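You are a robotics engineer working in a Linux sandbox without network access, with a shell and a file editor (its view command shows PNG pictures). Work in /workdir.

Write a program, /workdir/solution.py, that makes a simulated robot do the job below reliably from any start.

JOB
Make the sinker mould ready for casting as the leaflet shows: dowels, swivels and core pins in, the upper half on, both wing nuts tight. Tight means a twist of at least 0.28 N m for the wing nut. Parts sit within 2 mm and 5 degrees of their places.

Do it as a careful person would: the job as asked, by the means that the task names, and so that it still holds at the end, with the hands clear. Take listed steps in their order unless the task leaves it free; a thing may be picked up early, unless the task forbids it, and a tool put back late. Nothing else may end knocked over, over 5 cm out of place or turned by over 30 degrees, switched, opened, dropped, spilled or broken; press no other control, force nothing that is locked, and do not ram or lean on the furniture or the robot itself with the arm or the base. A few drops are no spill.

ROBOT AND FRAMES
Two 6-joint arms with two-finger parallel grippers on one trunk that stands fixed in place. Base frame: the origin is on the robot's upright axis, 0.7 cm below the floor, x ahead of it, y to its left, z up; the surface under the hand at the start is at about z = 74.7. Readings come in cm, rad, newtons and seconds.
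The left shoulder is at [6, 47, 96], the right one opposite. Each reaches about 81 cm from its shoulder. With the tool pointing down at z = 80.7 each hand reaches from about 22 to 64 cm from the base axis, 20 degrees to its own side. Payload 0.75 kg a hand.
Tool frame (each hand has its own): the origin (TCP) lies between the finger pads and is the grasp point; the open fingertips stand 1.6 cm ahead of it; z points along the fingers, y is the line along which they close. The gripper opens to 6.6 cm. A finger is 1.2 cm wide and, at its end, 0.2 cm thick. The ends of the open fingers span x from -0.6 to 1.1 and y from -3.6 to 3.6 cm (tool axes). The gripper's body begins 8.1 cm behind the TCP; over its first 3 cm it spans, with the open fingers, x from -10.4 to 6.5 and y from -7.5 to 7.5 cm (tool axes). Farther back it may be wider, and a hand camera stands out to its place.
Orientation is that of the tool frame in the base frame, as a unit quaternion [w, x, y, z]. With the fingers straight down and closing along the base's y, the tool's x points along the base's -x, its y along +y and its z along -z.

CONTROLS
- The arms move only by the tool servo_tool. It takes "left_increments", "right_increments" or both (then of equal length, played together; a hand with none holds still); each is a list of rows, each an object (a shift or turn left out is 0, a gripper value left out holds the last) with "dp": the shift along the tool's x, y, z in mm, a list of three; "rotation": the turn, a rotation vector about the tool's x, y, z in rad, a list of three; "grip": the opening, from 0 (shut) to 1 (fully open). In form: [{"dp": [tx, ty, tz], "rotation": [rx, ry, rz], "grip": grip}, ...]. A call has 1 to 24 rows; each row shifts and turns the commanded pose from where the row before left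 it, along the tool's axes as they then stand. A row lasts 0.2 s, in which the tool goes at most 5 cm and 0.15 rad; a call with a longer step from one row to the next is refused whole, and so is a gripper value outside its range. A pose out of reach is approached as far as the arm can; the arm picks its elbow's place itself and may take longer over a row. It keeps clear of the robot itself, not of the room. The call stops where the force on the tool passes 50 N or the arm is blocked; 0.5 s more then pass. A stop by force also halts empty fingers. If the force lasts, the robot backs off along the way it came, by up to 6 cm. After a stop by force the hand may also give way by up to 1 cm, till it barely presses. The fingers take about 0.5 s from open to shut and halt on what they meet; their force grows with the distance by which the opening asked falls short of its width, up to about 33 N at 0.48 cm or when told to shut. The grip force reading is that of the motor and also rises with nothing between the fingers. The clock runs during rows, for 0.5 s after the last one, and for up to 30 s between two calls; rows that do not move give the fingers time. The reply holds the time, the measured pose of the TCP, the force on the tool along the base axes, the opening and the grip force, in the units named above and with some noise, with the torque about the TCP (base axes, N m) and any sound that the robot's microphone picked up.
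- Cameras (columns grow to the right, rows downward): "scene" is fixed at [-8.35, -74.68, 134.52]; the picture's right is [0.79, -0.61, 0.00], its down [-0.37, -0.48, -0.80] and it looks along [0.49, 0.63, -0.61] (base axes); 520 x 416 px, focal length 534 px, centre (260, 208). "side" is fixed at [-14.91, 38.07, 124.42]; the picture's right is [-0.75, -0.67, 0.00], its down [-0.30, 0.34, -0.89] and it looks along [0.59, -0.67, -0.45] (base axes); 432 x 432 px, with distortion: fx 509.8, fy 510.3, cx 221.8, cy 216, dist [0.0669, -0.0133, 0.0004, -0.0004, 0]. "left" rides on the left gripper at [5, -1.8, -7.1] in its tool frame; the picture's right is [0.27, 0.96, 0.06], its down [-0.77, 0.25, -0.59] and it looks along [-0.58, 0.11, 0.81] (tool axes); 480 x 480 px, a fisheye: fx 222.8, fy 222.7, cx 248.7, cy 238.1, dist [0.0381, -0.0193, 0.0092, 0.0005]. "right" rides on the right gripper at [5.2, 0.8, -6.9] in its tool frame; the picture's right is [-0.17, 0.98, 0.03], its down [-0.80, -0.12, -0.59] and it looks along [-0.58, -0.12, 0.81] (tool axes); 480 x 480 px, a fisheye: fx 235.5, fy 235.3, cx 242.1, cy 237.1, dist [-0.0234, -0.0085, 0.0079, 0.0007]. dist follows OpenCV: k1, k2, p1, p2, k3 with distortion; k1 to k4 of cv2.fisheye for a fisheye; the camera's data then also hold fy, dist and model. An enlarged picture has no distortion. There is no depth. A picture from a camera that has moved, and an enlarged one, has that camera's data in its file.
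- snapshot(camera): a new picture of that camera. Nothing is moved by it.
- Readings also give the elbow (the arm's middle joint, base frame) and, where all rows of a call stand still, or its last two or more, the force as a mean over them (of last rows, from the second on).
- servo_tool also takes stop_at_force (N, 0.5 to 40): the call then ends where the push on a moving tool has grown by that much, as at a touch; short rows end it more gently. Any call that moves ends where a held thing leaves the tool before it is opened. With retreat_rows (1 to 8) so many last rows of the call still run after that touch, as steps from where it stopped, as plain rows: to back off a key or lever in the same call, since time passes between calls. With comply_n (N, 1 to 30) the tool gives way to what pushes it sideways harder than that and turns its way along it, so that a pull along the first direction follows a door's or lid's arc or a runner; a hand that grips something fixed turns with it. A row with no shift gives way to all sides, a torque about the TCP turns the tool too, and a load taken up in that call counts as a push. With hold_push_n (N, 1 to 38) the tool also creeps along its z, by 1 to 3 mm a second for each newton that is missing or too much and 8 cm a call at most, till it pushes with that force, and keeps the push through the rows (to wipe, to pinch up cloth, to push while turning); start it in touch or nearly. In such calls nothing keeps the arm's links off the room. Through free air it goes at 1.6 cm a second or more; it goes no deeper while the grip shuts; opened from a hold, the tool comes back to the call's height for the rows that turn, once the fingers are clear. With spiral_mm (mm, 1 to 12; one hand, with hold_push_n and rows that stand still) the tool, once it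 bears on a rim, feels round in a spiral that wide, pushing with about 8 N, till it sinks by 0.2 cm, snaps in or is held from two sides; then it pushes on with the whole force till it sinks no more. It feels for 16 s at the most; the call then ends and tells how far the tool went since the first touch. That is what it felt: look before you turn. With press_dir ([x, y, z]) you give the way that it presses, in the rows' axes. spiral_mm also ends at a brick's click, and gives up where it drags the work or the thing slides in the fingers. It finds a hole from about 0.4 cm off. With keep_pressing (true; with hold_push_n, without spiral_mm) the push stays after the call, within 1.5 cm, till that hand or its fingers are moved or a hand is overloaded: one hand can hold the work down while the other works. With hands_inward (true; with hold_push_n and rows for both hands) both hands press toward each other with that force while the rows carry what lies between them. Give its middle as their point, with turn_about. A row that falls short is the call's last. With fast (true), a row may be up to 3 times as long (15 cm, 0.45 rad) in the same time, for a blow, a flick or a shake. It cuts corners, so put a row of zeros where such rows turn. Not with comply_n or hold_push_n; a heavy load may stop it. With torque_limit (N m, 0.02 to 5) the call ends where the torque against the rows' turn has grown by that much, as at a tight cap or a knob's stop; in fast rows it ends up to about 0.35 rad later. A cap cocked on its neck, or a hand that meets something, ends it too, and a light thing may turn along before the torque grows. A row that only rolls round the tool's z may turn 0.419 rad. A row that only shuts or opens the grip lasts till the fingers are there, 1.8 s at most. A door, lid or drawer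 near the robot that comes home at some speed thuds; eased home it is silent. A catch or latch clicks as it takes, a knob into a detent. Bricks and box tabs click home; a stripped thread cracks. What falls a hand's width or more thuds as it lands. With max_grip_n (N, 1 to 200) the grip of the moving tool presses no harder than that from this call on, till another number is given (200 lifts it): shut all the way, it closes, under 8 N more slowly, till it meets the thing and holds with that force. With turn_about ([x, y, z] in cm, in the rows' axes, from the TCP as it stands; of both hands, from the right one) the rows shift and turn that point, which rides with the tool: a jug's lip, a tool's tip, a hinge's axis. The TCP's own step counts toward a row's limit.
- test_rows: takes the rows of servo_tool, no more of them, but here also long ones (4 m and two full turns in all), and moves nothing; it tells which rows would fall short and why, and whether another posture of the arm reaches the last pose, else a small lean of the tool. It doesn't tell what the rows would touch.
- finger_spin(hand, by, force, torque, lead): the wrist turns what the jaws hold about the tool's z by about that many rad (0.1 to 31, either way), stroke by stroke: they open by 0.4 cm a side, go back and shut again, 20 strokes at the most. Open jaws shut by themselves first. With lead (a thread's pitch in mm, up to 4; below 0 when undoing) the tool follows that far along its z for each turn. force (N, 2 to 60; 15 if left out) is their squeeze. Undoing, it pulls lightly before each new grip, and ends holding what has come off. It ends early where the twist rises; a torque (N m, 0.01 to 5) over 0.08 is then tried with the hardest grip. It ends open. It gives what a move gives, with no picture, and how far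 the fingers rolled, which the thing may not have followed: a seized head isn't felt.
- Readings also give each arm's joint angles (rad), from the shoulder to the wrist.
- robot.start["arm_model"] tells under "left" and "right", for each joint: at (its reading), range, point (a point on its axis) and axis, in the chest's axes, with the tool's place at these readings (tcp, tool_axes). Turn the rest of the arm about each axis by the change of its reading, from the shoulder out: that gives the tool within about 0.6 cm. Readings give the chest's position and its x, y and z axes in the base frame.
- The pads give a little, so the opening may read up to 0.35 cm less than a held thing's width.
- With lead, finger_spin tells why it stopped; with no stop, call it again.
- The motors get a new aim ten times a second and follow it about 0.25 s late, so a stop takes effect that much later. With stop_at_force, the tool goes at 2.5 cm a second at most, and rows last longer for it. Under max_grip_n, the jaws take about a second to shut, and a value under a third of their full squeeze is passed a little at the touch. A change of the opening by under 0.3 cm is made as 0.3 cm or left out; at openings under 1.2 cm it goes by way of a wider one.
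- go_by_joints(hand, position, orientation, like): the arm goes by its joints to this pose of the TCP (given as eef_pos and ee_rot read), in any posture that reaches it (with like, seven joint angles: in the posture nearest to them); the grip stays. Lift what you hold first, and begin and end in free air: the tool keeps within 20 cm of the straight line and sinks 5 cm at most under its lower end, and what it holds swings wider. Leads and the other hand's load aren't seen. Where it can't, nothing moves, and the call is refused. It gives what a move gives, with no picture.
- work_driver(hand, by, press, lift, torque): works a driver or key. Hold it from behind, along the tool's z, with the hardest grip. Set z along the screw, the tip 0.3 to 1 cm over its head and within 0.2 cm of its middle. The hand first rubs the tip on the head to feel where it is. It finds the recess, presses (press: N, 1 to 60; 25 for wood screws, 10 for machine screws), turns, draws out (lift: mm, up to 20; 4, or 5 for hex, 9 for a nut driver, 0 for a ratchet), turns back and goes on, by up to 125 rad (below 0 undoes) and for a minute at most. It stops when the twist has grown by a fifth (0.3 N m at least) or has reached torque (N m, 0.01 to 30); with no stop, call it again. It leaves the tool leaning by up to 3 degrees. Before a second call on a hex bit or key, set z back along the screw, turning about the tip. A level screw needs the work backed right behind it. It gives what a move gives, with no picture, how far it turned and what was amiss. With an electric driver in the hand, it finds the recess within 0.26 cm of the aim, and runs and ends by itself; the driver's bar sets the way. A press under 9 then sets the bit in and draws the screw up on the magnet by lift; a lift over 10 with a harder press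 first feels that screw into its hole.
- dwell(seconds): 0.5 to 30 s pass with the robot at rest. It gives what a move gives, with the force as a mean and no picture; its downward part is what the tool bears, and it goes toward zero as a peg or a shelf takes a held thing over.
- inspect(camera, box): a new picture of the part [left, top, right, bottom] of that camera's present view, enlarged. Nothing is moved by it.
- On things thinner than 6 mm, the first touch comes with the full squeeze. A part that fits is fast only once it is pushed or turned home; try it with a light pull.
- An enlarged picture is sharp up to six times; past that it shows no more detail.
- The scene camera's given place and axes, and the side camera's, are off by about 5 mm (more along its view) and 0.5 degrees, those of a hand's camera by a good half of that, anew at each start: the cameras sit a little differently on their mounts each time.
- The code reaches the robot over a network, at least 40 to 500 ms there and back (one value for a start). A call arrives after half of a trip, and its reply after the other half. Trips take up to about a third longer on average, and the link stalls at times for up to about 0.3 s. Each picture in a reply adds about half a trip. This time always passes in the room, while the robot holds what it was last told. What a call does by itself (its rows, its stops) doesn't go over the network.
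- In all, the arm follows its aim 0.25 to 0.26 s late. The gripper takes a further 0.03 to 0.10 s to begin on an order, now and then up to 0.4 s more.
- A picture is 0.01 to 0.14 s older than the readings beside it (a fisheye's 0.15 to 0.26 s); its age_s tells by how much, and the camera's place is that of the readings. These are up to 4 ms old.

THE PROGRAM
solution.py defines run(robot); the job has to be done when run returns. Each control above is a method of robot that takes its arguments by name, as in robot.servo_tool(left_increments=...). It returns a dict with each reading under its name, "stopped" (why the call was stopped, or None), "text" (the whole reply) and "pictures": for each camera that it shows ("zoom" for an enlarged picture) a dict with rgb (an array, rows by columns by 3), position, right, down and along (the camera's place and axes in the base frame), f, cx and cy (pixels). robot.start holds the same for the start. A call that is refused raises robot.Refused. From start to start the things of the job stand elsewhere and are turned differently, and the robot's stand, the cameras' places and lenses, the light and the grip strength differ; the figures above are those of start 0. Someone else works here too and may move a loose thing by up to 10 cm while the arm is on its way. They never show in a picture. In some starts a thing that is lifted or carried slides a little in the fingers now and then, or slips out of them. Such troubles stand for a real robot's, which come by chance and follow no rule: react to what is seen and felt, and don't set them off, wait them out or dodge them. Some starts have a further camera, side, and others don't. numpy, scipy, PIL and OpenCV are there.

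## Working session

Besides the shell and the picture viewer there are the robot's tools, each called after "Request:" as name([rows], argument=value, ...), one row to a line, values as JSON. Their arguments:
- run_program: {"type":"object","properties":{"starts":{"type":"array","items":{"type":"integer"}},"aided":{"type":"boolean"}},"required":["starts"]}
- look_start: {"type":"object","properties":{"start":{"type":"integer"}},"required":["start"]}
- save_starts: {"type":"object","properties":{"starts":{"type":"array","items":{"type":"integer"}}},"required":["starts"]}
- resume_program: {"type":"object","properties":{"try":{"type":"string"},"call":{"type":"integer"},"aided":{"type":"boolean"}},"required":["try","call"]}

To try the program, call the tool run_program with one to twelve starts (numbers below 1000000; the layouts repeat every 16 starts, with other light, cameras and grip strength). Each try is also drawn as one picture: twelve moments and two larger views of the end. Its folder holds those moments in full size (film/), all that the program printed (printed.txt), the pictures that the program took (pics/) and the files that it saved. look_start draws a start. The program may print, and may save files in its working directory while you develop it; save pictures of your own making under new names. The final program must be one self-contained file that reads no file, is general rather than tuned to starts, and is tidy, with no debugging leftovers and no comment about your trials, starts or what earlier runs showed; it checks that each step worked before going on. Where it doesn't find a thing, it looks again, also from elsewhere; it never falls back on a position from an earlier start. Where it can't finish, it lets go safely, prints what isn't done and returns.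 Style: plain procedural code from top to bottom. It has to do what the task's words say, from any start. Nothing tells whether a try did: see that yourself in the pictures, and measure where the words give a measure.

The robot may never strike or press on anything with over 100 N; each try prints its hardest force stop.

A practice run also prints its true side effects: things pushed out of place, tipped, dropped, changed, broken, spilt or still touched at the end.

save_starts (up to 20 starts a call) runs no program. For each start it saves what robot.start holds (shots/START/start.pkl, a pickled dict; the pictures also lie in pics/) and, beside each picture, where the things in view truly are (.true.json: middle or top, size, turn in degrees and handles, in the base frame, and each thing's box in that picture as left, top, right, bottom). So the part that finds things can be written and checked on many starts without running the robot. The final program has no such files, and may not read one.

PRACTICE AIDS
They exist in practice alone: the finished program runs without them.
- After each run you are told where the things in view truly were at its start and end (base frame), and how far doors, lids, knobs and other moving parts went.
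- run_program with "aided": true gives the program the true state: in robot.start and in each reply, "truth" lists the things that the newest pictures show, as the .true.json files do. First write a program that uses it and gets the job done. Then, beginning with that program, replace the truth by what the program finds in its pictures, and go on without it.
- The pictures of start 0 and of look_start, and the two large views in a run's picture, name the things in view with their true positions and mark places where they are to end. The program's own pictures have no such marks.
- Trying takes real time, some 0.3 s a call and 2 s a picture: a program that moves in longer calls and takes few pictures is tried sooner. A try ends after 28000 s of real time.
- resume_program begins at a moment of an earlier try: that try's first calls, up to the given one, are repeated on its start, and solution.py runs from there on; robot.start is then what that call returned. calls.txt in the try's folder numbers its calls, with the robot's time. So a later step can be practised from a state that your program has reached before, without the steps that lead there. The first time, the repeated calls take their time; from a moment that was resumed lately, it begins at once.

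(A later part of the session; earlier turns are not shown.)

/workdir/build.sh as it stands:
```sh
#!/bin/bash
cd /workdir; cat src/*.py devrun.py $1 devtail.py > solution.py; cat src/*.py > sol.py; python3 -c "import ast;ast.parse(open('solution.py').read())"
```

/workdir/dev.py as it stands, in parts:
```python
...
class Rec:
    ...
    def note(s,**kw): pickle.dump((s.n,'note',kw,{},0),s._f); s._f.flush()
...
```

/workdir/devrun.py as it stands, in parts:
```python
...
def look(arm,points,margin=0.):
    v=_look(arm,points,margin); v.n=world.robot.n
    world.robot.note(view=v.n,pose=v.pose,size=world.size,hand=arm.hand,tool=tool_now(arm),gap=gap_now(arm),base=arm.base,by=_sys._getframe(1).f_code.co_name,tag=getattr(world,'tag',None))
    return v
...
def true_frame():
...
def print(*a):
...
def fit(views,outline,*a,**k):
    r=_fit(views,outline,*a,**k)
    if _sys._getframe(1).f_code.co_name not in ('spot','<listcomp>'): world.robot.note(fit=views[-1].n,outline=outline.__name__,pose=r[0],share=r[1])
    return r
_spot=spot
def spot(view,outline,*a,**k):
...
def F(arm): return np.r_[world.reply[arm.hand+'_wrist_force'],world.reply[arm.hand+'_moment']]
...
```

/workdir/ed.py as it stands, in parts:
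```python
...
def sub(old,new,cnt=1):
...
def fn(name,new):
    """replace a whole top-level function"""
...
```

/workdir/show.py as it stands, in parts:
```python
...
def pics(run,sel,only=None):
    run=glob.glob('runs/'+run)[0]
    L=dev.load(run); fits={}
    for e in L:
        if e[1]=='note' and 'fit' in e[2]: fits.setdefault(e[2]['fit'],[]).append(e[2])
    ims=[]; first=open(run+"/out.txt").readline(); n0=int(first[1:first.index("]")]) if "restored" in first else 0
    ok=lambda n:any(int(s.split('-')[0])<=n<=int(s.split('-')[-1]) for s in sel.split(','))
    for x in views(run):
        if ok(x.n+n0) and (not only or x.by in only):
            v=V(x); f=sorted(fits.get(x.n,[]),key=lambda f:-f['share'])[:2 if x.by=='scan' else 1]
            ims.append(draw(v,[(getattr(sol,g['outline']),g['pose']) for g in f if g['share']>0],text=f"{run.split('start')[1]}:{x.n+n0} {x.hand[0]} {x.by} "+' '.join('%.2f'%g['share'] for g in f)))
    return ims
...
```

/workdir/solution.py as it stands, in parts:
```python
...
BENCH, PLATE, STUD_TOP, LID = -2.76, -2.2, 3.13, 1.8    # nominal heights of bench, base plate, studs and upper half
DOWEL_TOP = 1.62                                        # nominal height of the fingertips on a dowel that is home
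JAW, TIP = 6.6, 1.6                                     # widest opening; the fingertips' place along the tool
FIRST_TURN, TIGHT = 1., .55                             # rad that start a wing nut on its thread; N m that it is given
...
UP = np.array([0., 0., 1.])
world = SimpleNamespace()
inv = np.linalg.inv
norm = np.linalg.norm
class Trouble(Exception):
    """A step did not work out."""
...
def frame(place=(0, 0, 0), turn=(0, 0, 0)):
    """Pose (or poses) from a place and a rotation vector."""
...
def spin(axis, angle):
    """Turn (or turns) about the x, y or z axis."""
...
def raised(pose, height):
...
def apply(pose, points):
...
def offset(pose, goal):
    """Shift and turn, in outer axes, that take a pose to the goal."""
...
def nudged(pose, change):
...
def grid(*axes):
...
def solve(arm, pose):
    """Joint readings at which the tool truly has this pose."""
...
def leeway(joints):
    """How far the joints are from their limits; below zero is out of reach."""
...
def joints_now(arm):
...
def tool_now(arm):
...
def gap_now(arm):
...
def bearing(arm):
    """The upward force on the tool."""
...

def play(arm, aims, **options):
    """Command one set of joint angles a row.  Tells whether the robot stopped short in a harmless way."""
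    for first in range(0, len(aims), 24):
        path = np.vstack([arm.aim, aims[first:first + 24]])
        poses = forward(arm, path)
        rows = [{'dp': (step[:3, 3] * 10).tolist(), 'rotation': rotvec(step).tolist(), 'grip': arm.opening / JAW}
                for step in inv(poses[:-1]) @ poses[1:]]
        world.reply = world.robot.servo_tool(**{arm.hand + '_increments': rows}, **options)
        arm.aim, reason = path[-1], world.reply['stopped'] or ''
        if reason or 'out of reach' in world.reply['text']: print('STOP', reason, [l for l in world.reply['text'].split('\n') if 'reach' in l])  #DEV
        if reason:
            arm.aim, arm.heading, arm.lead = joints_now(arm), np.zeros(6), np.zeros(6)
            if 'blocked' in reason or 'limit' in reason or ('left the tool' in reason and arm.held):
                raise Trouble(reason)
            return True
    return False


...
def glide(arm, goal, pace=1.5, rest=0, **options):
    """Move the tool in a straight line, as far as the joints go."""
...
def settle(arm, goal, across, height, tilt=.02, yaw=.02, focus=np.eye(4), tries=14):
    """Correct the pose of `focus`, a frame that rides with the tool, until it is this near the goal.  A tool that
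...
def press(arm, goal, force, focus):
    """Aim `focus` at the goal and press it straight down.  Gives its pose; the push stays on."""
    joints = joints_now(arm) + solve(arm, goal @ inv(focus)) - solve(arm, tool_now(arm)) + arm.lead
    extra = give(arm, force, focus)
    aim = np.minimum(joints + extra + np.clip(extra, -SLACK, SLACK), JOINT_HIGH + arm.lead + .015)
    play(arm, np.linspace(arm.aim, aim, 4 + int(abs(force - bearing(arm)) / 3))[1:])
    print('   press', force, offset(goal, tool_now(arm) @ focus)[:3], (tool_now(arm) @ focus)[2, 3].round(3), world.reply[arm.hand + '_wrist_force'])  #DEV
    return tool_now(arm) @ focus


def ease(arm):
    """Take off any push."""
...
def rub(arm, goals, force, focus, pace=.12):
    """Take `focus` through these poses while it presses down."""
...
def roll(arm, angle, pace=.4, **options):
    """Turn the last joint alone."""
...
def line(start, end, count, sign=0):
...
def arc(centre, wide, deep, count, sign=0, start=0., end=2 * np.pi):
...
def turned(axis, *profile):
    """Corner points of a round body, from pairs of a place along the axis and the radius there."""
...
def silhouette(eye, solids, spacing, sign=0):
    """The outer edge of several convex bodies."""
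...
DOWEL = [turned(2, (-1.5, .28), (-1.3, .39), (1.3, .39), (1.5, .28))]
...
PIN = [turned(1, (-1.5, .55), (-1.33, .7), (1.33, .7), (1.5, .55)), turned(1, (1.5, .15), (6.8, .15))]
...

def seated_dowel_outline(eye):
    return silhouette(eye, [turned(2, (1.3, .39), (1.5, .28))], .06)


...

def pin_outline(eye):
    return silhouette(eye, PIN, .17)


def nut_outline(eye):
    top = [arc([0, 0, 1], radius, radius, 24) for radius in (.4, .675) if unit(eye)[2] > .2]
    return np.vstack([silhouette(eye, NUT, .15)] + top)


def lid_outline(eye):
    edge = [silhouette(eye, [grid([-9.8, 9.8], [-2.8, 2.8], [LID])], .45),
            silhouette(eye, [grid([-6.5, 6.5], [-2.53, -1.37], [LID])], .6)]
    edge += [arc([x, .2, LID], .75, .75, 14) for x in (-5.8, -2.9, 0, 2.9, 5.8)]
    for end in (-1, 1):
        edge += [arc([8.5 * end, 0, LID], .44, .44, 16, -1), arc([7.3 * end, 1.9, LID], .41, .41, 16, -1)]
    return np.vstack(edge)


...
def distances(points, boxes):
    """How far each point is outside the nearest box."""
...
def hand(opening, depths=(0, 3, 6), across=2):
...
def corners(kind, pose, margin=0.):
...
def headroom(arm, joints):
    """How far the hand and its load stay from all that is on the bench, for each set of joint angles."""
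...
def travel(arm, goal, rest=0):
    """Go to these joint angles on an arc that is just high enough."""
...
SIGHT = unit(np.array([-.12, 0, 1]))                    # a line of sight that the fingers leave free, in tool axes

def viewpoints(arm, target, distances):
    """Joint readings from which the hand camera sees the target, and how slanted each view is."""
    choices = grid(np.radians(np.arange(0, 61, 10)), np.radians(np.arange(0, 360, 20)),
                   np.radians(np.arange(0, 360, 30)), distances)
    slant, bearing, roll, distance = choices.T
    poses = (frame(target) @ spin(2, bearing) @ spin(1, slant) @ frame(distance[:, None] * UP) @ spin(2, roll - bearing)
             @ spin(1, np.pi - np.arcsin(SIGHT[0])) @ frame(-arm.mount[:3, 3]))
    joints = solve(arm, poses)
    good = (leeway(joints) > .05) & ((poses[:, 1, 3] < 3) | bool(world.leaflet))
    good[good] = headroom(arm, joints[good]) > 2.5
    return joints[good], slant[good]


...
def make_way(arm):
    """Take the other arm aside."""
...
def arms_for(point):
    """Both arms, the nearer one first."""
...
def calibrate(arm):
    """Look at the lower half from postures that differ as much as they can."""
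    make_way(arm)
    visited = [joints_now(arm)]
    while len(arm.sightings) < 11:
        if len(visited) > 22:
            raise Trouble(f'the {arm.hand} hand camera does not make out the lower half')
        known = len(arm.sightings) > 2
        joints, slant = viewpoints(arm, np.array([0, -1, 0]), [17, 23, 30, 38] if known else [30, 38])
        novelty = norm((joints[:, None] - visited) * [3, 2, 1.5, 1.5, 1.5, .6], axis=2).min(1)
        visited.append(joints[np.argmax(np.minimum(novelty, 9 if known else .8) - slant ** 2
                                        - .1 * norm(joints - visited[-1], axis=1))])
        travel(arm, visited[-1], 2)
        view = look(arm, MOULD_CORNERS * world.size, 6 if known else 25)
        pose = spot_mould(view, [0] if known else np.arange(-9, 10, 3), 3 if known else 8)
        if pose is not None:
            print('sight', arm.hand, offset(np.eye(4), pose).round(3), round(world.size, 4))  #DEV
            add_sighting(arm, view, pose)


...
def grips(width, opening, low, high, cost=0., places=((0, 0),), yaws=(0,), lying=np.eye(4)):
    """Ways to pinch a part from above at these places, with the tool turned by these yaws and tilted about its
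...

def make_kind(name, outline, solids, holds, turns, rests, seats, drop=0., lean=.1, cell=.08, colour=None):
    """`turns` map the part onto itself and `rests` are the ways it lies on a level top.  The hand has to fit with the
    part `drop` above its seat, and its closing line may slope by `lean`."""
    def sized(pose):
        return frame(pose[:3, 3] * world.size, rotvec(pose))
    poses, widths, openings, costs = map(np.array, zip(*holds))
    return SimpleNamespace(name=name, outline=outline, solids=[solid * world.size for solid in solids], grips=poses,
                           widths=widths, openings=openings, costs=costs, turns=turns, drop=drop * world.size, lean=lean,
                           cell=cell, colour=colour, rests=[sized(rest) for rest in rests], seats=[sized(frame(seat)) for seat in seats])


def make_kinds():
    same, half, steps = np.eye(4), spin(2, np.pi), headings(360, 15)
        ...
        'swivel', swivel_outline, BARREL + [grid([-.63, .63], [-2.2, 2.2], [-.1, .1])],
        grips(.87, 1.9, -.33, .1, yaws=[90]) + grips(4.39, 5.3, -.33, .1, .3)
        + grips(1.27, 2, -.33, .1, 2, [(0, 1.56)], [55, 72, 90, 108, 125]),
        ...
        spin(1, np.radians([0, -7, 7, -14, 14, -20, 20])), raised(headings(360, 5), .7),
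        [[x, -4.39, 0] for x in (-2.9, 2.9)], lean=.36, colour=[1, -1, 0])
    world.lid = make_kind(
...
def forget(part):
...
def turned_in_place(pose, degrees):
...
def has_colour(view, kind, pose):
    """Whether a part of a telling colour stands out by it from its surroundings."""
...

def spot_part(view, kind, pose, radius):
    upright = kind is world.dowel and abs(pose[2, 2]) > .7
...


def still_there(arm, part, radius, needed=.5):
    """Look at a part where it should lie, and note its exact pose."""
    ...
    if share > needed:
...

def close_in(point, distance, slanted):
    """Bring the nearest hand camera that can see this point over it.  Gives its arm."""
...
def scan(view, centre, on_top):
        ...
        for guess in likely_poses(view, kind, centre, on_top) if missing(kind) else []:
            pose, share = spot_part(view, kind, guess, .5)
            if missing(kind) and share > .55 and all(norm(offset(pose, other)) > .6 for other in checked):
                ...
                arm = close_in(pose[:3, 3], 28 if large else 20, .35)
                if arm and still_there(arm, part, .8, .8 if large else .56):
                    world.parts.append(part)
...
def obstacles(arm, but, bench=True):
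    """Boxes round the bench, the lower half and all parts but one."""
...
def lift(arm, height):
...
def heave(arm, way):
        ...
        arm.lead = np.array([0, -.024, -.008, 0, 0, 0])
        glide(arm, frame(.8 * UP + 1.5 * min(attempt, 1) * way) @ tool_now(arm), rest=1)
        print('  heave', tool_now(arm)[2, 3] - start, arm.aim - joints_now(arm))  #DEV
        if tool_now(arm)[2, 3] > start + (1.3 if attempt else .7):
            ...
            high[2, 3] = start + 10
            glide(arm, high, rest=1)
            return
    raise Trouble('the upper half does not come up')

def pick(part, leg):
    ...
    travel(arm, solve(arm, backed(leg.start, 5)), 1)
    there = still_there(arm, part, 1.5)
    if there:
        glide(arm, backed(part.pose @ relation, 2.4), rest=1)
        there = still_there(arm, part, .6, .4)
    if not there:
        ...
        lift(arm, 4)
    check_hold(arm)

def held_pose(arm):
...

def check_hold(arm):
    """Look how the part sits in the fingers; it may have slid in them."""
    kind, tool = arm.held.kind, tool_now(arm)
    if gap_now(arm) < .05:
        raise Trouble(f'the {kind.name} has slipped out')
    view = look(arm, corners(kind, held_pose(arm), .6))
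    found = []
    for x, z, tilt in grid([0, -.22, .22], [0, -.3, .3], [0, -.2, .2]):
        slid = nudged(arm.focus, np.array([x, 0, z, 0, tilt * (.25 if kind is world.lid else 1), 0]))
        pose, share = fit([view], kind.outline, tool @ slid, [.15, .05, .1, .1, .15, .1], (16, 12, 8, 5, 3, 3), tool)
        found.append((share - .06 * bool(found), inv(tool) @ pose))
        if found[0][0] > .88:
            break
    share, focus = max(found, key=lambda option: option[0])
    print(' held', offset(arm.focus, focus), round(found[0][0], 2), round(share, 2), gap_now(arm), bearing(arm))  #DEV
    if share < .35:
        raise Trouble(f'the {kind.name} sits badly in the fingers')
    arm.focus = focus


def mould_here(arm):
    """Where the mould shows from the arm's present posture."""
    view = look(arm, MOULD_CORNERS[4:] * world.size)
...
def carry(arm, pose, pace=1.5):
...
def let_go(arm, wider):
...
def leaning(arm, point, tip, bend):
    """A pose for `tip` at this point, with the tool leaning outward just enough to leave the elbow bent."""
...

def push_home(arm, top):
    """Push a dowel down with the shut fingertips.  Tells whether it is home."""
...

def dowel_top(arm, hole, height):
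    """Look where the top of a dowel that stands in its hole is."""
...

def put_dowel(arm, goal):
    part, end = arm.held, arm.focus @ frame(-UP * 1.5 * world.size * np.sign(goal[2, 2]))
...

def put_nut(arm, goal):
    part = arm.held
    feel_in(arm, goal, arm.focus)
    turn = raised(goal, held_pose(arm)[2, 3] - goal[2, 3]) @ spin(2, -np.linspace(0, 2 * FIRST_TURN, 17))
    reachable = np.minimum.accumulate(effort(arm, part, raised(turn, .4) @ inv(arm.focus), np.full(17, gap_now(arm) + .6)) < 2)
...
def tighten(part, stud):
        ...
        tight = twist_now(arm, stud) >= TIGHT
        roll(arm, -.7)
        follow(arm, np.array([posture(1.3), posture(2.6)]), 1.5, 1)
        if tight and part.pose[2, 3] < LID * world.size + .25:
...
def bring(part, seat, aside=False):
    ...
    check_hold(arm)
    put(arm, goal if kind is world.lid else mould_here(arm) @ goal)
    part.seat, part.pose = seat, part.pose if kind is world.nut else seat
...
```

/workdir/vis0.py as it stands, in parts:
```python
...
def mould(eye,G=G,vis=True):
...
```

View /workdir/tmp/a.png

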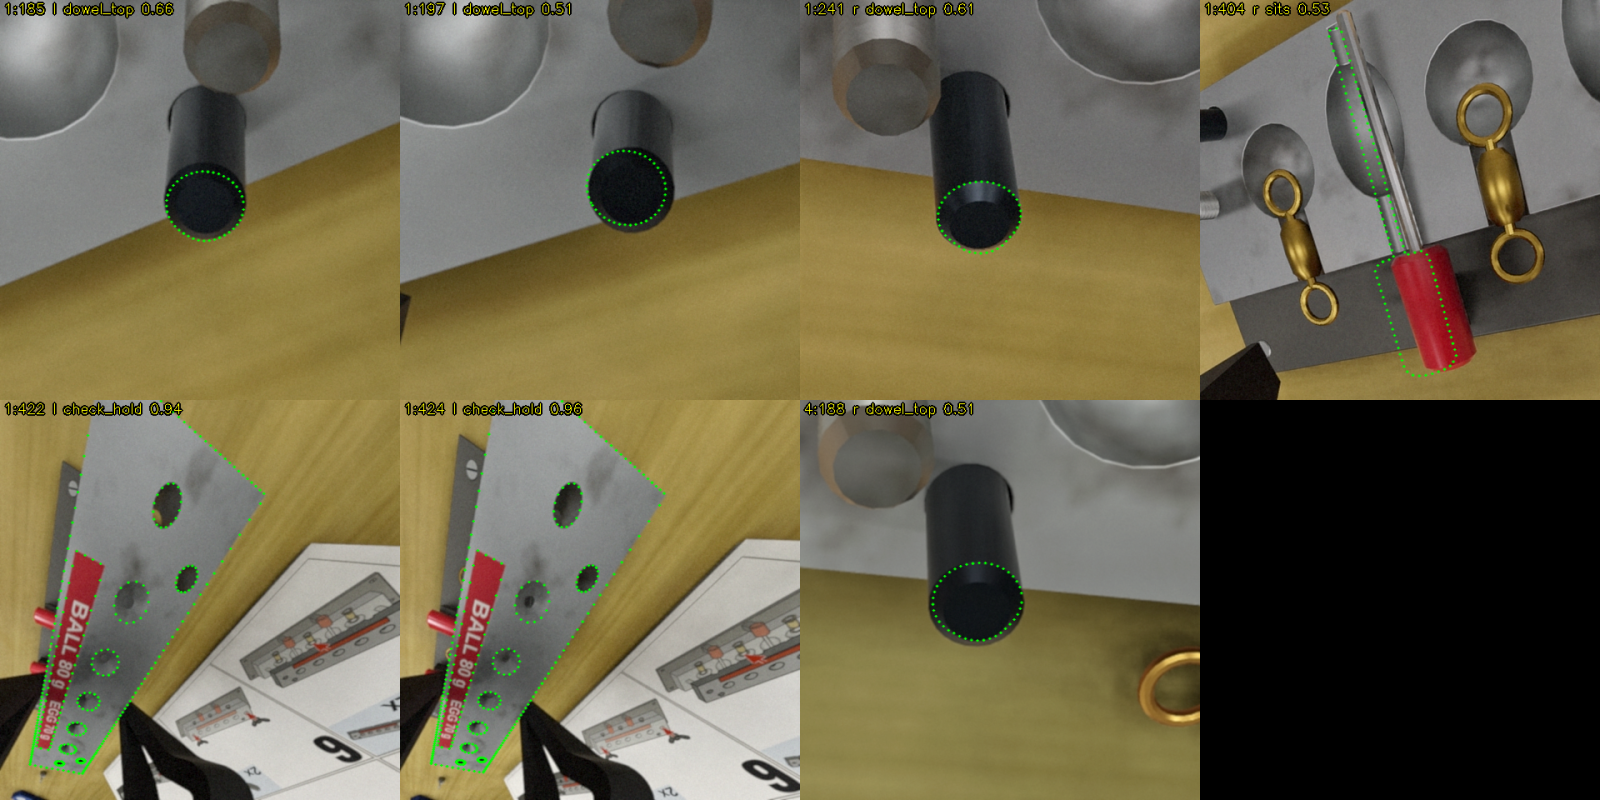

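```bash
cd /workdir && cp -r src bak/src_032 && python3 - <<'E'
from ed import *
sub("DOWEL_TOP = 1.62                                        # nominal height of the fingertips on a dowel that is home\n","DOWEL_TOP = 1.6                                         # nominal height of a dowel that is home\n")
fn('seated_dowel_outline','''
def dowel_top_outline(eye):
    edge = silhouette(eye, DOWEL, .05)
    return edge[edge[:, 2] > .9]
''')
fn('pin_outline','''
def pin_outline(eye):
    return silhouette(eye, PIN, .17)


def pin_ends_outline(eye):
    """Handle and tip alone: near the mould the shiny rod is easily confused with the grooves."""
    rod = silhouette(eye, [turned(1, (6.5, .15), (6.8, .15))], .04)
    return np.r_[silhouette(eye, PIN[:1], .14), rod[rod[:, 1] > 6.79]]
''')
sub('''    edge = [silhouette(eye, [grid([-9.8, 9.8], [-2.8, 2.8], [LID])], .45),
            silhouette(eye, [grid([-6.5, 6.5], [-2.53, -1.37], [LID])], .6)]
    edge += [arc([x, .2, LID], .75, .75, 14) for x in (-5.8, -2.9, 0, 2.9, 5.8)]
    for end in (-1, 1):
        edge += [arc([8.5 * end, 0, LID], .44, .44, 16, -1), arc([7.3 * end, 1.9, LID], .41, .41, 16, -1)]
''','''    edge = [arc([x, .2, LID], .75, .75, 14) for x in (-5.8, -2.9, 0, 2.9, 5.8)]
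    for end in (-1, 1):
        edge += [arc([8.5 * end, 0, LID], .44, .44, 16, -1), arc([7.3 * end, 1.9, LID], .41, .41, 16, -1)]
        for x, y, middle, long, short in ((9.8, 2.8, 0, 40, 14), (6.5, .58, -1.95, 20, 4)):
            edge += [line([-x, middle + y * end, LID], [x, middle + y * end, LID], long),
                     line([x * end, middle - y, LID], [x * end, middle + y, LID], short)]
''')
# views
fn('viewpoints','''
def viewpoints(arm, target, ranges):
    """Joint readings from which the hand camera sees the target, with the slant and the azimuth of each view."""
    slant, azimuth, twist, distance = grid(np.radians(np.arange(0, 61, 10)), np.radians(np.arange(0, 360, 20)),
                                           np.radians(np.arange(0, 360, 30)), ranges).T
    poses = (frame(target) @ spin(2, azimuth) @ spin(1, slant) @ frame(distance[:, None] * UP) @ spin(2, twist - azimuth)
             @ spin(1, np.pi - np.arcsin(SIGHT[0])) @ frame(-arm.mount[:3, 3]))
    joints = solve(arm, poses)
    good = (leeway(joints) > .05) & ((poses[:, 1, 3] < 3) | bool(world.leaflet))
    good[good] = headroom(arm, joints[good]) > 2.5
    return joints[good], slant[good], azimuth[good]
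''')
fn('go_look','''
def go_look(arm, target, distance, slanted=0., lengthwise=False):
    """Bring the hand camera to about this distance from the target, by as small a move as may be; if asked, so that
    it looks along the mould."""
    joints, slant, azimuth = viewpoints(arm, target, [distance])
    if not len(joints):
        return False
    make_way(arm)
    arm.opening = JAW
    costs = abs(slant - slanted) * (1 + lengthwise) + lengthwise * abs(np.sin(azimuth))
    travel(arm, joints[np.argmin(costs + .15 * norm(joints - joints_now(arm), axis=1))], 1)
    return True
''')
sub("joints, slant = viewpoints(arm, np.array([0, -1, 0])","joints, slant, _ = viewpoints(arm, np.array([0, -1, 0])")
sub("def close_in(point, distance, slanted):","def close_in(point, distance, slanted):")
# kinds
sub("lean=.1, cell=.08, colour=None):","lean=.1, cell=.08, colour=None, detail=None):")
sub("cell=cell, colour=colour, rests=","cell=cell, colour=colour, detail=detail or outline,\n                           rests=")
sub("colour=[1, -1, 0])","colour=[1, -1, 0], detail=pin_ends_outline)")
sub("grips(.87, 1.9, -.33, .1, yaws=[90]) + grips(4.39, 5.3, -.33, .1, .3)","grips(.87, 1.9, -.33, .1, yaws=[90]) + grips(4.39, 5.3, -.33, .1, .3) + grips(.87, 1.7, .03, .2, 3, yaws=[90])")
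fn('spot_part','''
def spot_part(view, kind, outline, pose, radius):
    upright = kind is world.dowel and abs(pose[2, 2]) > .7
    pose, share = spot(view, outline, turned_in_place(pose, [0] if upright else [0, -4, 4]), radius, kind.cell,
                       [1, 1, .01, .01, .01, .01 if upright else .2])
    return pose, share * (1 if has_colour(view, kind, pose) else .55)
''')
fn('still_there','''
def still_there(arm, part, outline, radius, needed):
    """Look at a part where it should lie, and note its exact pose."""
    pose, share = spot_part(look(arm, corners(part.kind, part.pose, radius)), part.kind, outline, part.pose, radius)
    print(' seen', part.kind.name, pose[:3, 3], offset(part.pose, pose), round(share, 2))  #DEV
    if share > needed:
        part.pose = pose
    return share > needed
''')
sub("spot_part(view, kind, guess, .5)","spot_part(view, kind, kind.outline, guess, .5)")
sub("still_there(arm, part, .8, .8 if","still_there(arm, part, kind.outline, .8, .8 if")
sub("still_there(arm, part, 1.5)","still_there(arm, part, kind.detail, 1.5, .45)")
sub("still_there(arm, part, .6, .4)","still_there(arm, part, kind.detail, .6, .35)")
# hold
fn('check_hold','''
def check_hold(arm):
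    """Look how the part sits in the fingers; it may have slid down in them or turned."""
    kind, tool = arm.held.kind, tool_now(arm)
    if gap_now(arm) < .05:
        raise Trouble(f'the {kind.name} has slipped out')
    view = look(arm, corners(kind, held_pose(arm), .6))
    changes = grid([0, .2, .4, .6, .8, -.2], [0, -.25, .25], [0, -.15, .15, -.3, .3])
    doubts = (changes != 0) @ [.06, .1, .1] + abs(changes) @ [.1, 0, .2]
    best = 0., arm.focus
    for index in np.argsort(doubts):
        if best[0] < .94 - doubts[index]:
            down, aside, tilt = changes[index] * [1, 1, .2 if kind is world.lid else 1]
            guess = raised(tool @ nudged(arm.focus, np.array([aside, 0, 0, 0, tilt, 0])), -down)
            pose, share = fit([view], kind.detail, guess, [.08, .04, .06, .05, .08, .05], (12, 8, 5, 3, 3), tool)
            if not index: share0 = share  #DEV
            best = max(best, (share - doubts[index], inv(tool) @ pose), key=lambda option: option[0])
    print(' held', offset(arm.focus, best[1]), round(share0, 2), round(best[0], 2), gap_now(arm), 'w', offset(held_pose(arm), tool @ best[1])[:3], tru(arm.held, tool @ best[1], view))  #DEV
    if best[0] < .3:
        raise Trouble(f'the {kind.name} sits badly in the fingers')
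    arm.focus = best[1]
''')
sub("""        glide(arm, high, rest=1)
            return
""","""        glide(arm, high, rest=1, may_stall=True)
            if tool_now(arm)[2, 3] > start + 7:
                return
""")
sub("@ tool_now(arm), rest=1)\n        print('  heave'","@ tool_now(arm), rest=1, may_stall=True)\n        print('  heave'")
sub("def play(arm, aims, **options):","def play(arm, aims, may_stall=False, **options):")
sub("if 'blocked' in reason or 'limit' in reason or ('left the tool' in reason and arm.held):","if ('blocked' in reason or 'limit' in reason) and not may_stall or 'left the tool' in reason and arm.held:")
sub("4 + int(abs(force - bearing(arm)) / 3))[1:])","4 + int(abs(force - bearing(arm)) / 3))[1:], may_stall=True)")
fn('feel_in','''
def at_height(goal, pose):
    return raised(goal, pose[2, 3] - goal[2, 3])


def feel_in(arm, goal, focus, force):
    """Lower `focus` into the mouth of a hole or onto a stud, feeling round for it if need be."""
    glide(arm, raised(goal, .6) @ inv(focus))
    settle(arm, raised(goal, .3), .07, .2, .02, .1, focus)
    glide(arm, raised(goal, -.2) @ inv(focus), .4)
    rim = max(goal[2, 3], (tool_now(arm) @ focus)[2, 3] - .1)
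    for radius in (0, .2, .3, .45, .35):
        if radius:
            angles = np.linspace(0, 2 * np.pi, 25)
            petals = radius * np.sin(2 * angles) * np.exp(1j * (angles + 8 * radius))
            rub(arm, frame(np.c_[petals.real, petals.imag, 0 * angles - .15]) @ at_height(goal, tool_now(arm) @ focus), 2.5, focus)
        if press(arm, at_height(goal, tool_now(arm) @ focus), force, focus)[2, 3] < rim - .22:
            return
    raise Trouble(f'the {arm.held.kind.name} does not go in')
''')
fn('push_home','''
def push_down(arm, top):
    """Push a dowel down with the shut fingertips, unless they slide off it."""
    tip = frame([.5, 0, TIP])
    aim = leaning(arm, top, tip, .82)
    arm.opening = 0
    travel(arm, solve(arm, raised(aim, 1.5) @ inv(tip)))
    glide(arm, raised(aim, .6) @ inv(tip))
    settle(arm, raised(aim, .5), .09, .25, .03, .1, tip)
    glide(arm, raised(aim, -.1) @ inv(tip), .4)
    force = 8
    for _ in range(9):
        now = press(arm, raised(at_height(aim, tool_now(arm) @ tip), -.05), force, tip)
        if bearing(arm) > 39 or norm(offset(now, aim)[:2]) > .5 or not 1.1 < now[2, 3] < top[2] + .6:
            break
        force = min(force + np.clip(.6 * (42 - bearing(arm)), 2, 12), 46)
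    ease(arm)
    lift(arm, 3)
''')
fn('dowel_top','''
def side_view(arm, points, slanted):
    """A picture of these points, taken along the mould and placed by the mould itself."""
    any(go_look(arm, points.mean(0), distance, slanted, True) for distance in (19, 25, 32))
    view = look(arm, points)
    view.pose = inv(mould_here(arm)) @ view.pose
    world.robot.note(view=view.n, pose=view.pose, size=world.size, hand=arm.hand, by='side')  #DEV
    return view


def dowel_height(arm, hole):
    """Look how high a dowel stands in its hole; None if there is none."""
    view = side_view(arm, grid([-1, 1], [-1, 1], [0, 3]) + hole, .7)
    pose, share = max((fit([view], dowel_top_outline, frame(hole + UP * height), [.01, .05, .3, .01, .01, .01], (8, 5, 3, 3))
                       for height in np.arange(0, 1.4, .15)), key=lambda found: found[1])
    print(' top', apply(pose, UP * 1.5 * world.size) - hole, round(share, 2), (pose[2, 3] / world.size + 1.5).round(2), tru(SimpleNamespace(kind=world.dowel), pose, view))  #DEV
    return pose[2, 3] + 1.5 * world.size if share > .45 else None
''')
fn('put_dowel','''
def put_dowel(arm, goal, seat):
    """Start a dowel in its hole with the fingers round it, and push it home from above."""
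    part, end = arm.held, arm.focus @ frame(-UP * 1.5 * world.size * np.sign(goal[2, 2]))
    feel_in(arm, goal, end, 10)
    for force in (15, 20):
        if (tool_now(arm) @ end)[2, 3] > -.9:
            press(arm, at_height(goal, tool_now(arm) @ end), force, end)
    ease(arm)
    let_go(arm, 1)
    for attempt in range(6):
        height = dowel_height(arm, seat[:3, 3])
        if height is None:
            break
        if attempt and height < DOWEL_TOP * world.size + .09 + .03 * attempt:
            return
        push_down(arm, goal[:3, 3] + UP * height)
    forget(part)
    raise Trouble('the dowel is not home')
''')
fn('lay_in','''
def lay_in(arm, goal, seat):
    """Lay a swivel or a core pin into its groove, as deep as the fingers may go."""
    part = arm.held
    aim = frame([0, -.06, 0]) @ goal if part.kind is world.pin else goal
    tips = apply(aim @ inv(arm.focus), hand(gap_now(arm) + .2, (0, .5, 1), 3))
    drop = next((height for height in np.arange(0, .5, .04) if distances(tips + UP * height, obstacles(arm, part)).min() > .03), .5)
    carry(arm, raised(aim, 1.1))
    settle(arm, raised(aim, .85), .07, .15, .02, .012, arm.focus)
    carry(arm, raised(aim, .6 * drop), .4)
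    settle(arm, raised(aim, .05 + drop), .07, .1, .03, .02, arm.focus, 8)
    print(' release', offset(goal, held_pose(arm)), drop)  #DEV
    let_go(arm, .7)
    if not sits(arm, part, seat):
        raise Trouble(f'the {part.kind.name} does not sit in its groove')
''')
fn('sits','''
def sits(arm, part, seat):
    """Look whether a swivel or a core pin sits in its groove.  One that is not to be seen near it is forgotten."""
    kind = part.kind
    view = side_view(arm, corners(kind, seat, 1.2), .5)
    rolls = spin(1, np.array([0, -.3, .3] if kind is world.swivel else [0]))
    guesses = (turned_in_place(seat, np.arange(-20, 21, 4))[:, None] @ rolls).reshape(-1, 4, 4)
    part.pose, share = spot(view, kind.detail, guesses, 1.2, .06, [.3, .3, .01, .01, .3 if kind is world.swivel else .01, .1], 5)
    error = offset(seat, part.pose)
    print(' sits', kind.name, error, round(share, 2), tru(part, part.pose, view))  #DEV
    if share < .45 or not has_colour(view, kind, part.pose):
        forget(part)
        return False
    aside = abs(corners(kind, part.pose) - corners(kind, seat))[:, 0].max()
    return aside < .22 and abs(error[1]) < .15 and abs(error[4]) < .5
''')
fn('put_lid','''
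def put_lid(arm, goal, seat):
    """Lower the upper half over studs and dowels.  Where it comes to rest on them, rub it to and fro until it drops."""
    part, top = arm.held, STUD_TOP * world.size
    arm.tare += bearing(arm)
    carry(arm, raised(goal, top + .8))
    check_hold(arm)
    settle(arm, raised(goal, top + .3), .07, .25, .008, .005, arm.focus, 8)
    rubs = 0
    for _ in range(30):
        height = held_pose(arm)[2, 3]
        carry(arm, raised(goal, height - .5), .3)
        print('  down', offset(goal, held_pose(arm)), F(arm))  #DEV
        if bearing(arm) > 3.5 and held_pose(arm)[2, 3] > height - .25:
            height = held_pose(arm)[2, 3]
            if height < .25:
                break
            stroke = apply(spin(2, np.pi / 2 * rubs + np.pi / 4 * (rubs // 2)), [.3 + .02 * rubs, 0, 0])
            rub(arm, frame(np.outer([1, -1, 1, -1, 0], stroke)) @ raised(goal, height), 3, arm.focus)
            check_hold(arm)
            rubs += 1
    ease(arm)
    let_go(arm, 1.5)
    close_in(UP, 26, .6)
    part.pose, share = fit([look(arms_for(UP)[0], corners(world.lid, seat, 1))], lid_outline, part.pose, [.1, .1, .3, .05, .05, .02])
    print(' lid', offset(seat, part.pose), round(share, 2))  #DEV
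    if share < .6 or part.pose[2, 3] > .2:
        raise Trouble('the upper half is not down')
''')
sub("def put_nut(arm, goal):","def put_nut(arm, goal, seat):")
sub("    feel_in(arm, goal, arm.focus)\n    turn = raised(goal, held_pose(arm)[2, 3] - goal[2, 3]) @","    feel_in(arm, goal, arm.focus, 7)\n    turn = at_height(goal, held_pose(arm)) @")
sub("        roll(arm, -.7)\n","        if roll(arm, -.7):\n            roll(arm, -.2)\n")
sub("mould_here(arm) @ goal)","mould_here(arm) @ goal, seat)")
E
cat >> devrun.py <<'E'
def tru(part,pose,view):
    t=getattr(view,'truth',None)
    if not t: return ''
    key={'upper half':'upper mould'}.get(part.kind.name,part.kind.name+(' pin' if part.kind.name=='dowel' else ''))
    p=apply(true_frame(),pose[:3,3]); c=[x for x in t if key in x['name']]
    if not c: return ''
    x=min(c,key=lambda x:norm(np.subtract(x['centre'],p))); return 'T',x['centre'],x['yaw'],x.get('tilt')
E
python3 - <<'E'
s=open('/workdir/devrun.py').read()
s=s.replace("v.n=world.robot.n\n","v.n=world.robot.n; t=world.robot.last.get('truth'); v.truth=t.get('things') if isinstance(t,dict) else t\n")
open('/workdir/devrun.py','w').write(s)
s=open('/workdir/dev.py').read()
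s=s.replace("            return r\n","            s.last=r\n            return r\n")
open('/workdir/dev.py','w').write(s)
s=open('/workdir/show.py').read()
s=s.replace("if ok(x.n+n0) and","if x.by!='side_view' and ok(x.n+n0) and")
open('/workdir/show.py','w').write(s)
E
./build.sh x0.py; python3 lint.py solution.py | grep -v "shadow\|unused local"
```

```text
unused ['rep', 'restore', 'truth0']
```

Request:
run_program(starts=[0,1,2,4,5,9], aided=true)

```text
start 0: the program ran to its end; ended at 1058 s after 669 calls; force stops 0; side effects: none; picture: runs/033_start0/film.png
truly, at the start (base frame, cm): upper mould half middle [39.0, 8.0, 75.5], turned 17.0 degrees; black dowel pin middle [32.4, -3.9, 76.1], turned -64.0 degrees; black dowel pin middle [45.1, -43.2, 76.1], turned -10.0 degrees; brass swivel middle [32.4, -8.0, 75.1], turned 121.0 degrees; brass swivel middle [39.0, 2.5, 75.1], turned -68.0 degrees; brass swivel middle [44.6, -25.8, 75.1], turned 66.0 degrees; red core pin middle [40.9, -30.7, 75.3], turned -97.0 degrees; red core pin middle [33.3, -47.1, 75.3], turned 170.0 degrees; wing nut middle [33.0, -12.7, 75.6], turned 6.0 degrees; wing nut middle [36.2, -41.1, 75.6], turned 156.0 degrees; dowel block middle [47.8, -33.5, 75.3], turned -137.0 degrees; red hook tin middle [36.9, -66.7, 75.5], turned -58.0 degrees; leaflet middle [68.4, -22.9, 87.9], turned -88.0 degrees
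truly, at the end (base frame, cm): upper mould half middle [45.9, -12.5, 78.1], turned -93.0 degrees; black dowel pin middle [47.3, -19.4, 77.4], turned 11.0 degrees; black dowel pin middle [48.1, -5.7, 77.4], turned -8.0 degrees; brass swivel middle [44.4, -7.0, 77.3], turned -93.0 degrees; brass swivel middle [43.9, -17.9, 77.3], turned -93.0 degrees; brass swivel middle [44.1, -12.4, 77.3], turned -93.0 degrees; red core pin middle [44.4, -9.7, 77.3], turned -93.0 degrees; red core pin middle [44.0, -15.1, 77.3], turned -93.0 degrees; wing nut middle [41.6, -40.0, 75.3], turned -21.0 degrees; wing nut middle [45.5, -20.5, 79.9], turned -111.0 degrees; silver thumb nut middle [42.3, 46.3, 75.6], turned -74.0 degrees; silver thumb nut middle [48.7, 45.4, 75.6], turned -74.0 degrees; dowel block middle [47.8, -33.5, 75.3], turned -137.0 degrees; red hook tin middle [36.9, -66.7, 75.5], turned -58.0 degrees; washer rest middle [51.9, 60.5, 75.3], turned -93.0 degrees; blue jig pack middle [48.3, -68.7, 75.5], turned -37.0 degrees
truly, parts that move: white postal box right front ear turns from 90 (shut) to 0 (open) degrees: -0 at the start, -0 to -0 on the way, -0 at the end
Not done: not every wing nut is in place

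start 1: the program ran to its end; ended at 987 s after 532 calls; force stops 0; side effects: none; picture: runs/033_start1/film.png
truly, at the start (base frame, cm): upper mould half middle [46.9, 29.6, 75.5], turned -49.0 degrees; black dowel pin middle [37.5, -16.1, 76.0], turned -177.0 degrees; black dowel pin middle [29.5, 25.8, 76.0], turned -149.0 degrees; brass swivel middle [32.1, 15.1, 75.0], turned -137.0 degrees; brass swivel middle [34.5, 8.6, 75.0], turned 48.0 degrees; brass swivel middle [52.8, 9.9, 75.0], turned -31.0 degrees; red core pin middle [32.1, -15.1, 75.3], turned 118.0 degrees; red core pin middle [51.7, -22.4, 75.3], turned -15.0 degrees; wing nut middle [42.8, -25.5, 75.6], turned 86.0 degrees; wing nut middle [31.8, -8.7, 75.6], turned -87.0 degrees; dowel block middle [48.2, -13.0, 75.3], turned -70.0 degrees; leaflet middle [67.2, 0.5, 87.8], turned -92.0 degrees; blue jig pack middle [41.8, -42.8, 75.4], turned -36.0 degrees
truly, at the end (base frame, cm): upper mould half middle [46.9, 29.6, 75.5], turned -49.0 degrees; black dowel pin middle [45.7, -0.4, 77.8], turned -73.0 degrees; black dowel pin middle [45.6, 14.0, 77.4], turned -105.0 degrees; brass swivel middle [32.1, 15.1, 75.0], turned -137.0 degrees; brass swivel middle [34.5, 8.6, 75.0], turned 48.0 degrees; brass swivel middle [52.8, 9.9, 75.0], turned -31.0 degrees; red core pin middle [32.1, -15.1, 75.3], turned 118.0 degrees; red core pin middle [51.7, -22.4, 75.3], turned -15.0 degrees; wing nut middle [42.8, -25.5, 75.6], turned 86.0 degrees; wing nut middle [31.8, -8.7, 75.6], turned -87.0 degrees; blue jig pack middle [41.8, -42.8, 75.4], turned -36.0 degrees; red hook tin middle [28.4, -53.6, 75.4], turned -67.0 degrees; silver thumb nut middle [36.9, 64.6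, 75.5], turned -116.0 degrees; silver thumb nut middle [43.2, 62.9, 75.5], turned -52.0 degrees; white postal box inner wall middle [44.9, -64.5, 74.7], turned to -0.0 degrees (shut 90.0, open 0.0); white postal box right front ear middle [32.4, -69.5, 74.7], turned to -0.0 degrees (shut 90.0, open 0.0)
truly, parts that move: white postal box inner wall turns from 90 (shut) to 0 (open) degrees: -0 at the start, -0 to -0 on the way, -0 at the end; white postal box right front ear turns from 90 (shut) to 0 (open) degrees: -0 at the start, -0 to -0 on the way, -0 at the end; white postal box wall top turns from 90 (shut) to 0 (open) degrees: -0 at the start, -0 to -0 on the way, -0 at the end; white postal box front wall turns from 90 (shut) to 0 (open) degrees: -0 at the start, -0 to -0 on the way, -0 at the end
Not done: not every dowel is in place

start 2: the program ran to its end; ended at 1078 s after 574 calls; force stops 0; side effects: none; picture: runs/033_start2/film.png
truly, at the start (base frame, cm): upper mould half middle [48.6, 26.4, 75.4], turned -140.0 degrees; black dowel pin middle [60.7, 3.3, 76.1], turned 48.0 degrees; black dowel pin middle [34.4, 0.8, 76.1], turned -138.0 degrees; brass swivel middle [34.1, 14.8, 74.9], turned 138.0 degrees; brass swivel middle [36.3, -2.9, 74.9], turned -79.0 degrees; brass swivel middle [32.8, -14.5, 74.9], turned -60.0 degrees; red core pin middle [35.3, -29.4, 75.2], turned 178.0 degrees; red core pin middle [45.3, -14.0, 75.2], turned 77.0 degrees; wing nut middle [42.5, 5.2, 75.5], turned -115.0 degrees; wing nut middle [38.2, 2.2, 75.5], turned 166.0 degrees; dowel block middle [54.6, -18.6, 75.2], turned -125.0 degrees; leaflet middle [77.2, 3.5, 87.7], turned -81.0 degrees
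truly, at the end (base frame, cm): upper mould half middle [48.6, 26.4, 75.4], turned -140.0 degrees; black dowel pin middle [52.5, -6.0, 77.6], turned 31.0 degrees; black dowel pin middle [51.2, 9.6, 78.4], turned -72.0 degrees; brass swivel middle [34.1, 14.8, 74.9], turned 138.0 degrees; brass swivel middle [36.3, -2.9, 74.9], turned -79.0 degrees; brass swivel middle [32.8, -14.5, 74.9], turned -60.0 degrees; red core pin middle [35.3, -29.4, 75.2], turned 178.0 degrees; red core pin middle [45.3, -14.0, 75.2], turned 77.0 degrees; wing nut middle [42.5, 5.2, 75.5], turned -115.0 degrees; wing nut middle [38.2, 2.2, 75.5], turned 166.0 degrees; silver thumb nut middle [39.1, 57.2, 75.4], turned -86.0 degrees; silver thumb nut middle [46.0, 58.7, 75.4], turned -89.0 degrees; blue jig pack middle [50.4, -50.6, 75.3], turned -37.0 degrees; red hook tin middle [45.8, -58.9, 75.3], turned -36.0 degrees; white postal box inner wall middle [50.7, -65.9, 74.6], turned to -0.0 degrees (shut 90.0, open 0.0); white postal box right front ear middle [39.6, -73.4, 74.6], turned to -0.0 degrees (shut 90.0, open 0.0)
truly, parts that move: white postal box inner wall turns from 90 (shut) to 0 (open) degrees: -0 at the start, -0 to -0 on the way, -0 at the end; white postal box right front ear turns from 90 (shut) to 0 (open) degrees: -0 at the start, -0 to -0 on the way, -0 at the end; white postal box wall top turns from 90 (shut) to 0 (open) degrees: -0 at the start, -0 to -0 on the way, -0 at the end; white postal box front wall turns from 90 (shut) to 0 (open) degrees: -0 at the start, -0 to -0 on the way, -0 at the end
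Not done: not every dowel is in place

start 4: the program ran to its end; ended at 432 s after 213 calls; force stops 0; side effects: none; picture: runs/033_start4/film.png
truly, at the start (base frame, cm): upper mould half middle [42.2, 12.6, 75.6], turned 2.0 degrees; black dowel pin middle [28.5, 4.1, 76.2], turned 68.0 degrees; black dowel pin middle [48.0, -12.4, 76.8], turned 20.0 degrees; brass swivel middle [57.3, -9.1, 75.2], turned -16.0 degrees; brass swivel middle [36.8, -25.2, 75.2], turned -114.0 degrees; brass swivel middle [49.1, -31.2, 75.2], turned -14.0 degrees; red core pin middle [31.3, -2.0, 75.4], turned 27.0 degrees; red core pin middle [37.1, -15.6, 75.4], turned 164.0 degrees; wing nut middle [42.9, 0.3, 75.7], turned -80.0 degrees; wing nut middle [43.9, -8.9, 75.7], turned 122.0 degrees; dowel block middle [54.3, -25.6, 75.4], turned -30.0 degrees
truly, at the end (base frame, cm): upper mould half middle [42.2, 12.6, 75.6], turned 2.0 degrees; black dowel pin middle [51.4, 0.4, 77.9], turned 83.0 degrees; black dowel pin middle [53.4, -14.5, 77.7], turned 48.0 degrees; brass swivel middle [57.3, -9.1, 75.2], turned -16.0 degrees; brass swivel middle [36.8, -25.2, 75.2], turned -114.0 degrees; brass swivel middle [49.1, -31.2, 75.2], turned -14.0 degrees; red core pin middle [31.3, -2.0, 75.4], turned 27.0 degrees; red core pin middle [37.1, -15.6, 75.4], turned 164.0 degrees; wing nut middle [42.9, 0.3, 75.7], turned -80.0 degrees; wing nut middle [43.9, -8.9, 75.7], turned 122.0 degrees; silver thumb nut middle [42.2, 48.4, 75.7], turned -49.0 degrees; silver thumb nut middle [47.3, 50.5, 75.7], turned -123.0 degrees; red hook tin middle [40.6, -59.8, 75.6], turned -140.0 degrees; blue jig pack middle [50.4, -58.1, 75.6], turned -57.0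 degrees; washer rest middle [53.9, 61.9, 75.4], turned -140.0 degrees; dowel block middle [54.3, -25.6, 75.4], turned -30.0 degrees
truly, parts that move: white postal box inner wall turns from 90 (shut) to 0 (open) degrees: -0 at the start, -0 to -0 on the way, -0 at the end; white postal box wall top turns from 90 (shut) to 0 (open) degrees: -0 at the start, -0 to -0 on the way, -0 at the end; white postal box right front ear turns from 90 (shut) to 0 (open) degrees: -0 at the start, -0 to -0 on the way, -0 at the end
Not done: not every dowel is in place

start 5: the program ran to its end; ended at 1562 s after 885 calls; force stops 0; side effects: none; picture: runs/033_start5/film.png
truly, at the start (base frame, cm): upper mould half middle [43.0, 20.7, 75.5], turned 6.0 degrees; black dowel pin middle [38.8, -2.2, 76.1], turned 74.0 degrees; black dowel pin middle [45.6, -11.8, 76.1], turned 77.0 degrees; brass swivel middle [57.2, 6.7, 75.1], turned 128.0 degrees; brass swivel middle [29.7, 13.6, 75.1], turned 80.0 degrees; brass swivel middle [27.3, -0.2, 75.1], turned -55.0 degrees; red core pin middle [36.5, -31.1, 75.3], turned -159.0 degrees; red core pin middle [35.7, -11.1, 75.3], turned 135.0 degrees; wing nut middle [31.2, 3.8, 75.6], turned -134.0 degrees; wing nut middle [52.2, 13.8, 75.6], turned 131.0 degrees; dowel block middle [52.5, -17.9, 75.3], turned -76.0 degrees
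truly, at the end (base frame, cm): upper mould half middle [43.0, 20.7, 75.5], turned 6.0 degrees; black dowel pin middle [50.1, 9.0, 77.4], turned 105.0 degrees; black dowel pin middle [51.0, -5.0, 77.4], turned 168.0 degrees; brass swivel middle [47.3, 1.8, 77.3], turned 94.0 degrees; brass swivel middle [46.6, 7.2, 77.3], turned -86.0 degrees; brass swivel middle [47.3, -3.7, 77.3], turned 89.0 degrees; red core pin middle [44.8, 2.7, 76.9], turned -82.0 degrees; red core pin middle [47.4, -1.0, 77.3], turned -86.0 degrees; wing nut middle [31.2, 3.8, 75.6], turned -134.0 degrees; wing nut middle [52.2, 13.8, 75.6], turned 131.0 degrees; silver thumb nut middle [38.6, 59.6, 75.6], turned -67.0 degrees; red hook tin middle [41.5, -59.3, 75.6], turned -93.0 degrees; silver thumb nut middle [46.0, 58.6, 75.6], turned -131.0 degrees; blue jig pack middle [57.5, -50.1, 75.5], turned 59.0 degrees; white postal box inner wall middle [49.1, -65.6, 74.8], turned to -0.0 degrees (shut 90.0, open 0.0); white postal box wall top middle [49.3, -68.7, 74.8], turned to -0.0 degrees (shut 90.0, open 0.0)
truly, parts that move: white postal box inner wall turns from 90 (shut) to 0 (open) degrees: -0 at the start, -0 to -0 on the way, -0 at the end; white postal box wall top turns from 90 (shut) to 0 (open) degrees: -0 at the start, -0 to -0 on the way, -0 at the end; white postal box right front ear turns from 90 (shut) to 0 (open) degrees: -0 at the start, -0 to -0 on the way, -0 at the end; white postal box front wall turns from 90 (shut) to 0 (open) degrees: -0 at the start, -0 to -0 on the way, -0 at the end
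Not done: not every core pin is in place

start 9: the program ran to its end; ended at 1979 s after 1166 calls; force stops 0; side effects: none; picture: runs/033_start9/film.png
truly, at the start (base frame, cm): upper mould half middle [25.4, 33.2, 74.1], turned -58.0 degrees; black dowel pin middle [32.2, -9.0, 74.7], turned 55.0 degrees; black dowel pin middle [49.3, 17.4, 74.7], turned -126.0 degrees; brass swivel middle [51.2, 6.3, 73.6], turned 85.0 degrees; brass swivel middle [36.2, -16.1, 73.6], turned -139.0 degrees; brass swivel middle [36.7, -23.7, 73.6], turned 42.0 degrees; red core pin middle [25.4, 5.9, 73.9], turned -146.0 degrees; red core pin middle [29.2, -18.2, 73.9], turned -84.0 degrees; wing nut middle [23.8, -5.8, 74.2], turned -93.0 degrees; wing nut middle [55.5, -17.1, 74.2], turned 171.0 degrees; leaflet middle [65.8, 17.1, 86.5], turned -79.0 degrees; dowel block middle [47.7, -9.1, 73.9], turned -133.0 degrees
truly, at the end (base frame, cm): upper mould half middle [25.4, 33.2, 74.1], turned -58.0 degrees; black dowel pin middle [43.3, 4.1, 76.3], turned 167.0 degrees; black dowel pin middle [39.7, 17.8, 76.4], turned -91.0 degrees; brass swivel middle [51.2, 6.3, 73.6], turned 85.0 degrees; brass swivel middle [36.2, -16.1, 73.6], turned -139.0 degrees; brass swivel middle [36.7, -23.7, 73.6], turned 42.0 degrees; red core pin middle [25.4, 5.9, 73.9], turned -146.0 degrees; red core pin middle [29.2, -18.2, 73.9], turned -84.0 degrees; wing nut middle [23.8, -5.8, 74.2], turned -93.0 degrees; wing nut middle [55.5, -17.1, 74.2], turned 171.0 degrees; red hook tin middle [42.4, -48.9, 74.0], turned -106.0 degrees; silver thumb nut middle [24.0, 65.2, 74.2], turned -43.0 degrees; blue jig pack middle [55.8, -44.8, 74.1], turned 61.0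 degrees; silver thumb nut middle [19.6, 65.3, 74.2], turned -102.0 degrees; white postal box right front ear middle [48.0, -64.4, 73.4], turned to -0.0 degrees (shut 90.0, open 0.0); white postal box right side middle [44.7, -74.7, 73.4], turned to 0.0 degrees (shut 90.0, open 0.0)
truly, parts that move: white postal box right front ear turns from 90 (shut) to 0 (open) degrees: -0 at the start, -0 to -0 on the way, -0 at the end; white postal box right side turns from 90 (shut) to 0 (open) degrees: 0 at the start, 0 to 0 on the way, 0 at the end; white postal box inner wall turns from 90 (shut) to 0 (open) degrees: 0 at the start, 0 to 0 on the way, 0 at the end; white postal box wall top turns from 90 (shut) to 0 (open) degrees: -0 at the start, -0 to -0 on the way, -0 at the end; white postal box front wall turns from 90 (shut) to 0 (open) degrees: -0 at the start, -0 to -0 on the way, -0 at the end
Not done: not every dowel is in place
```

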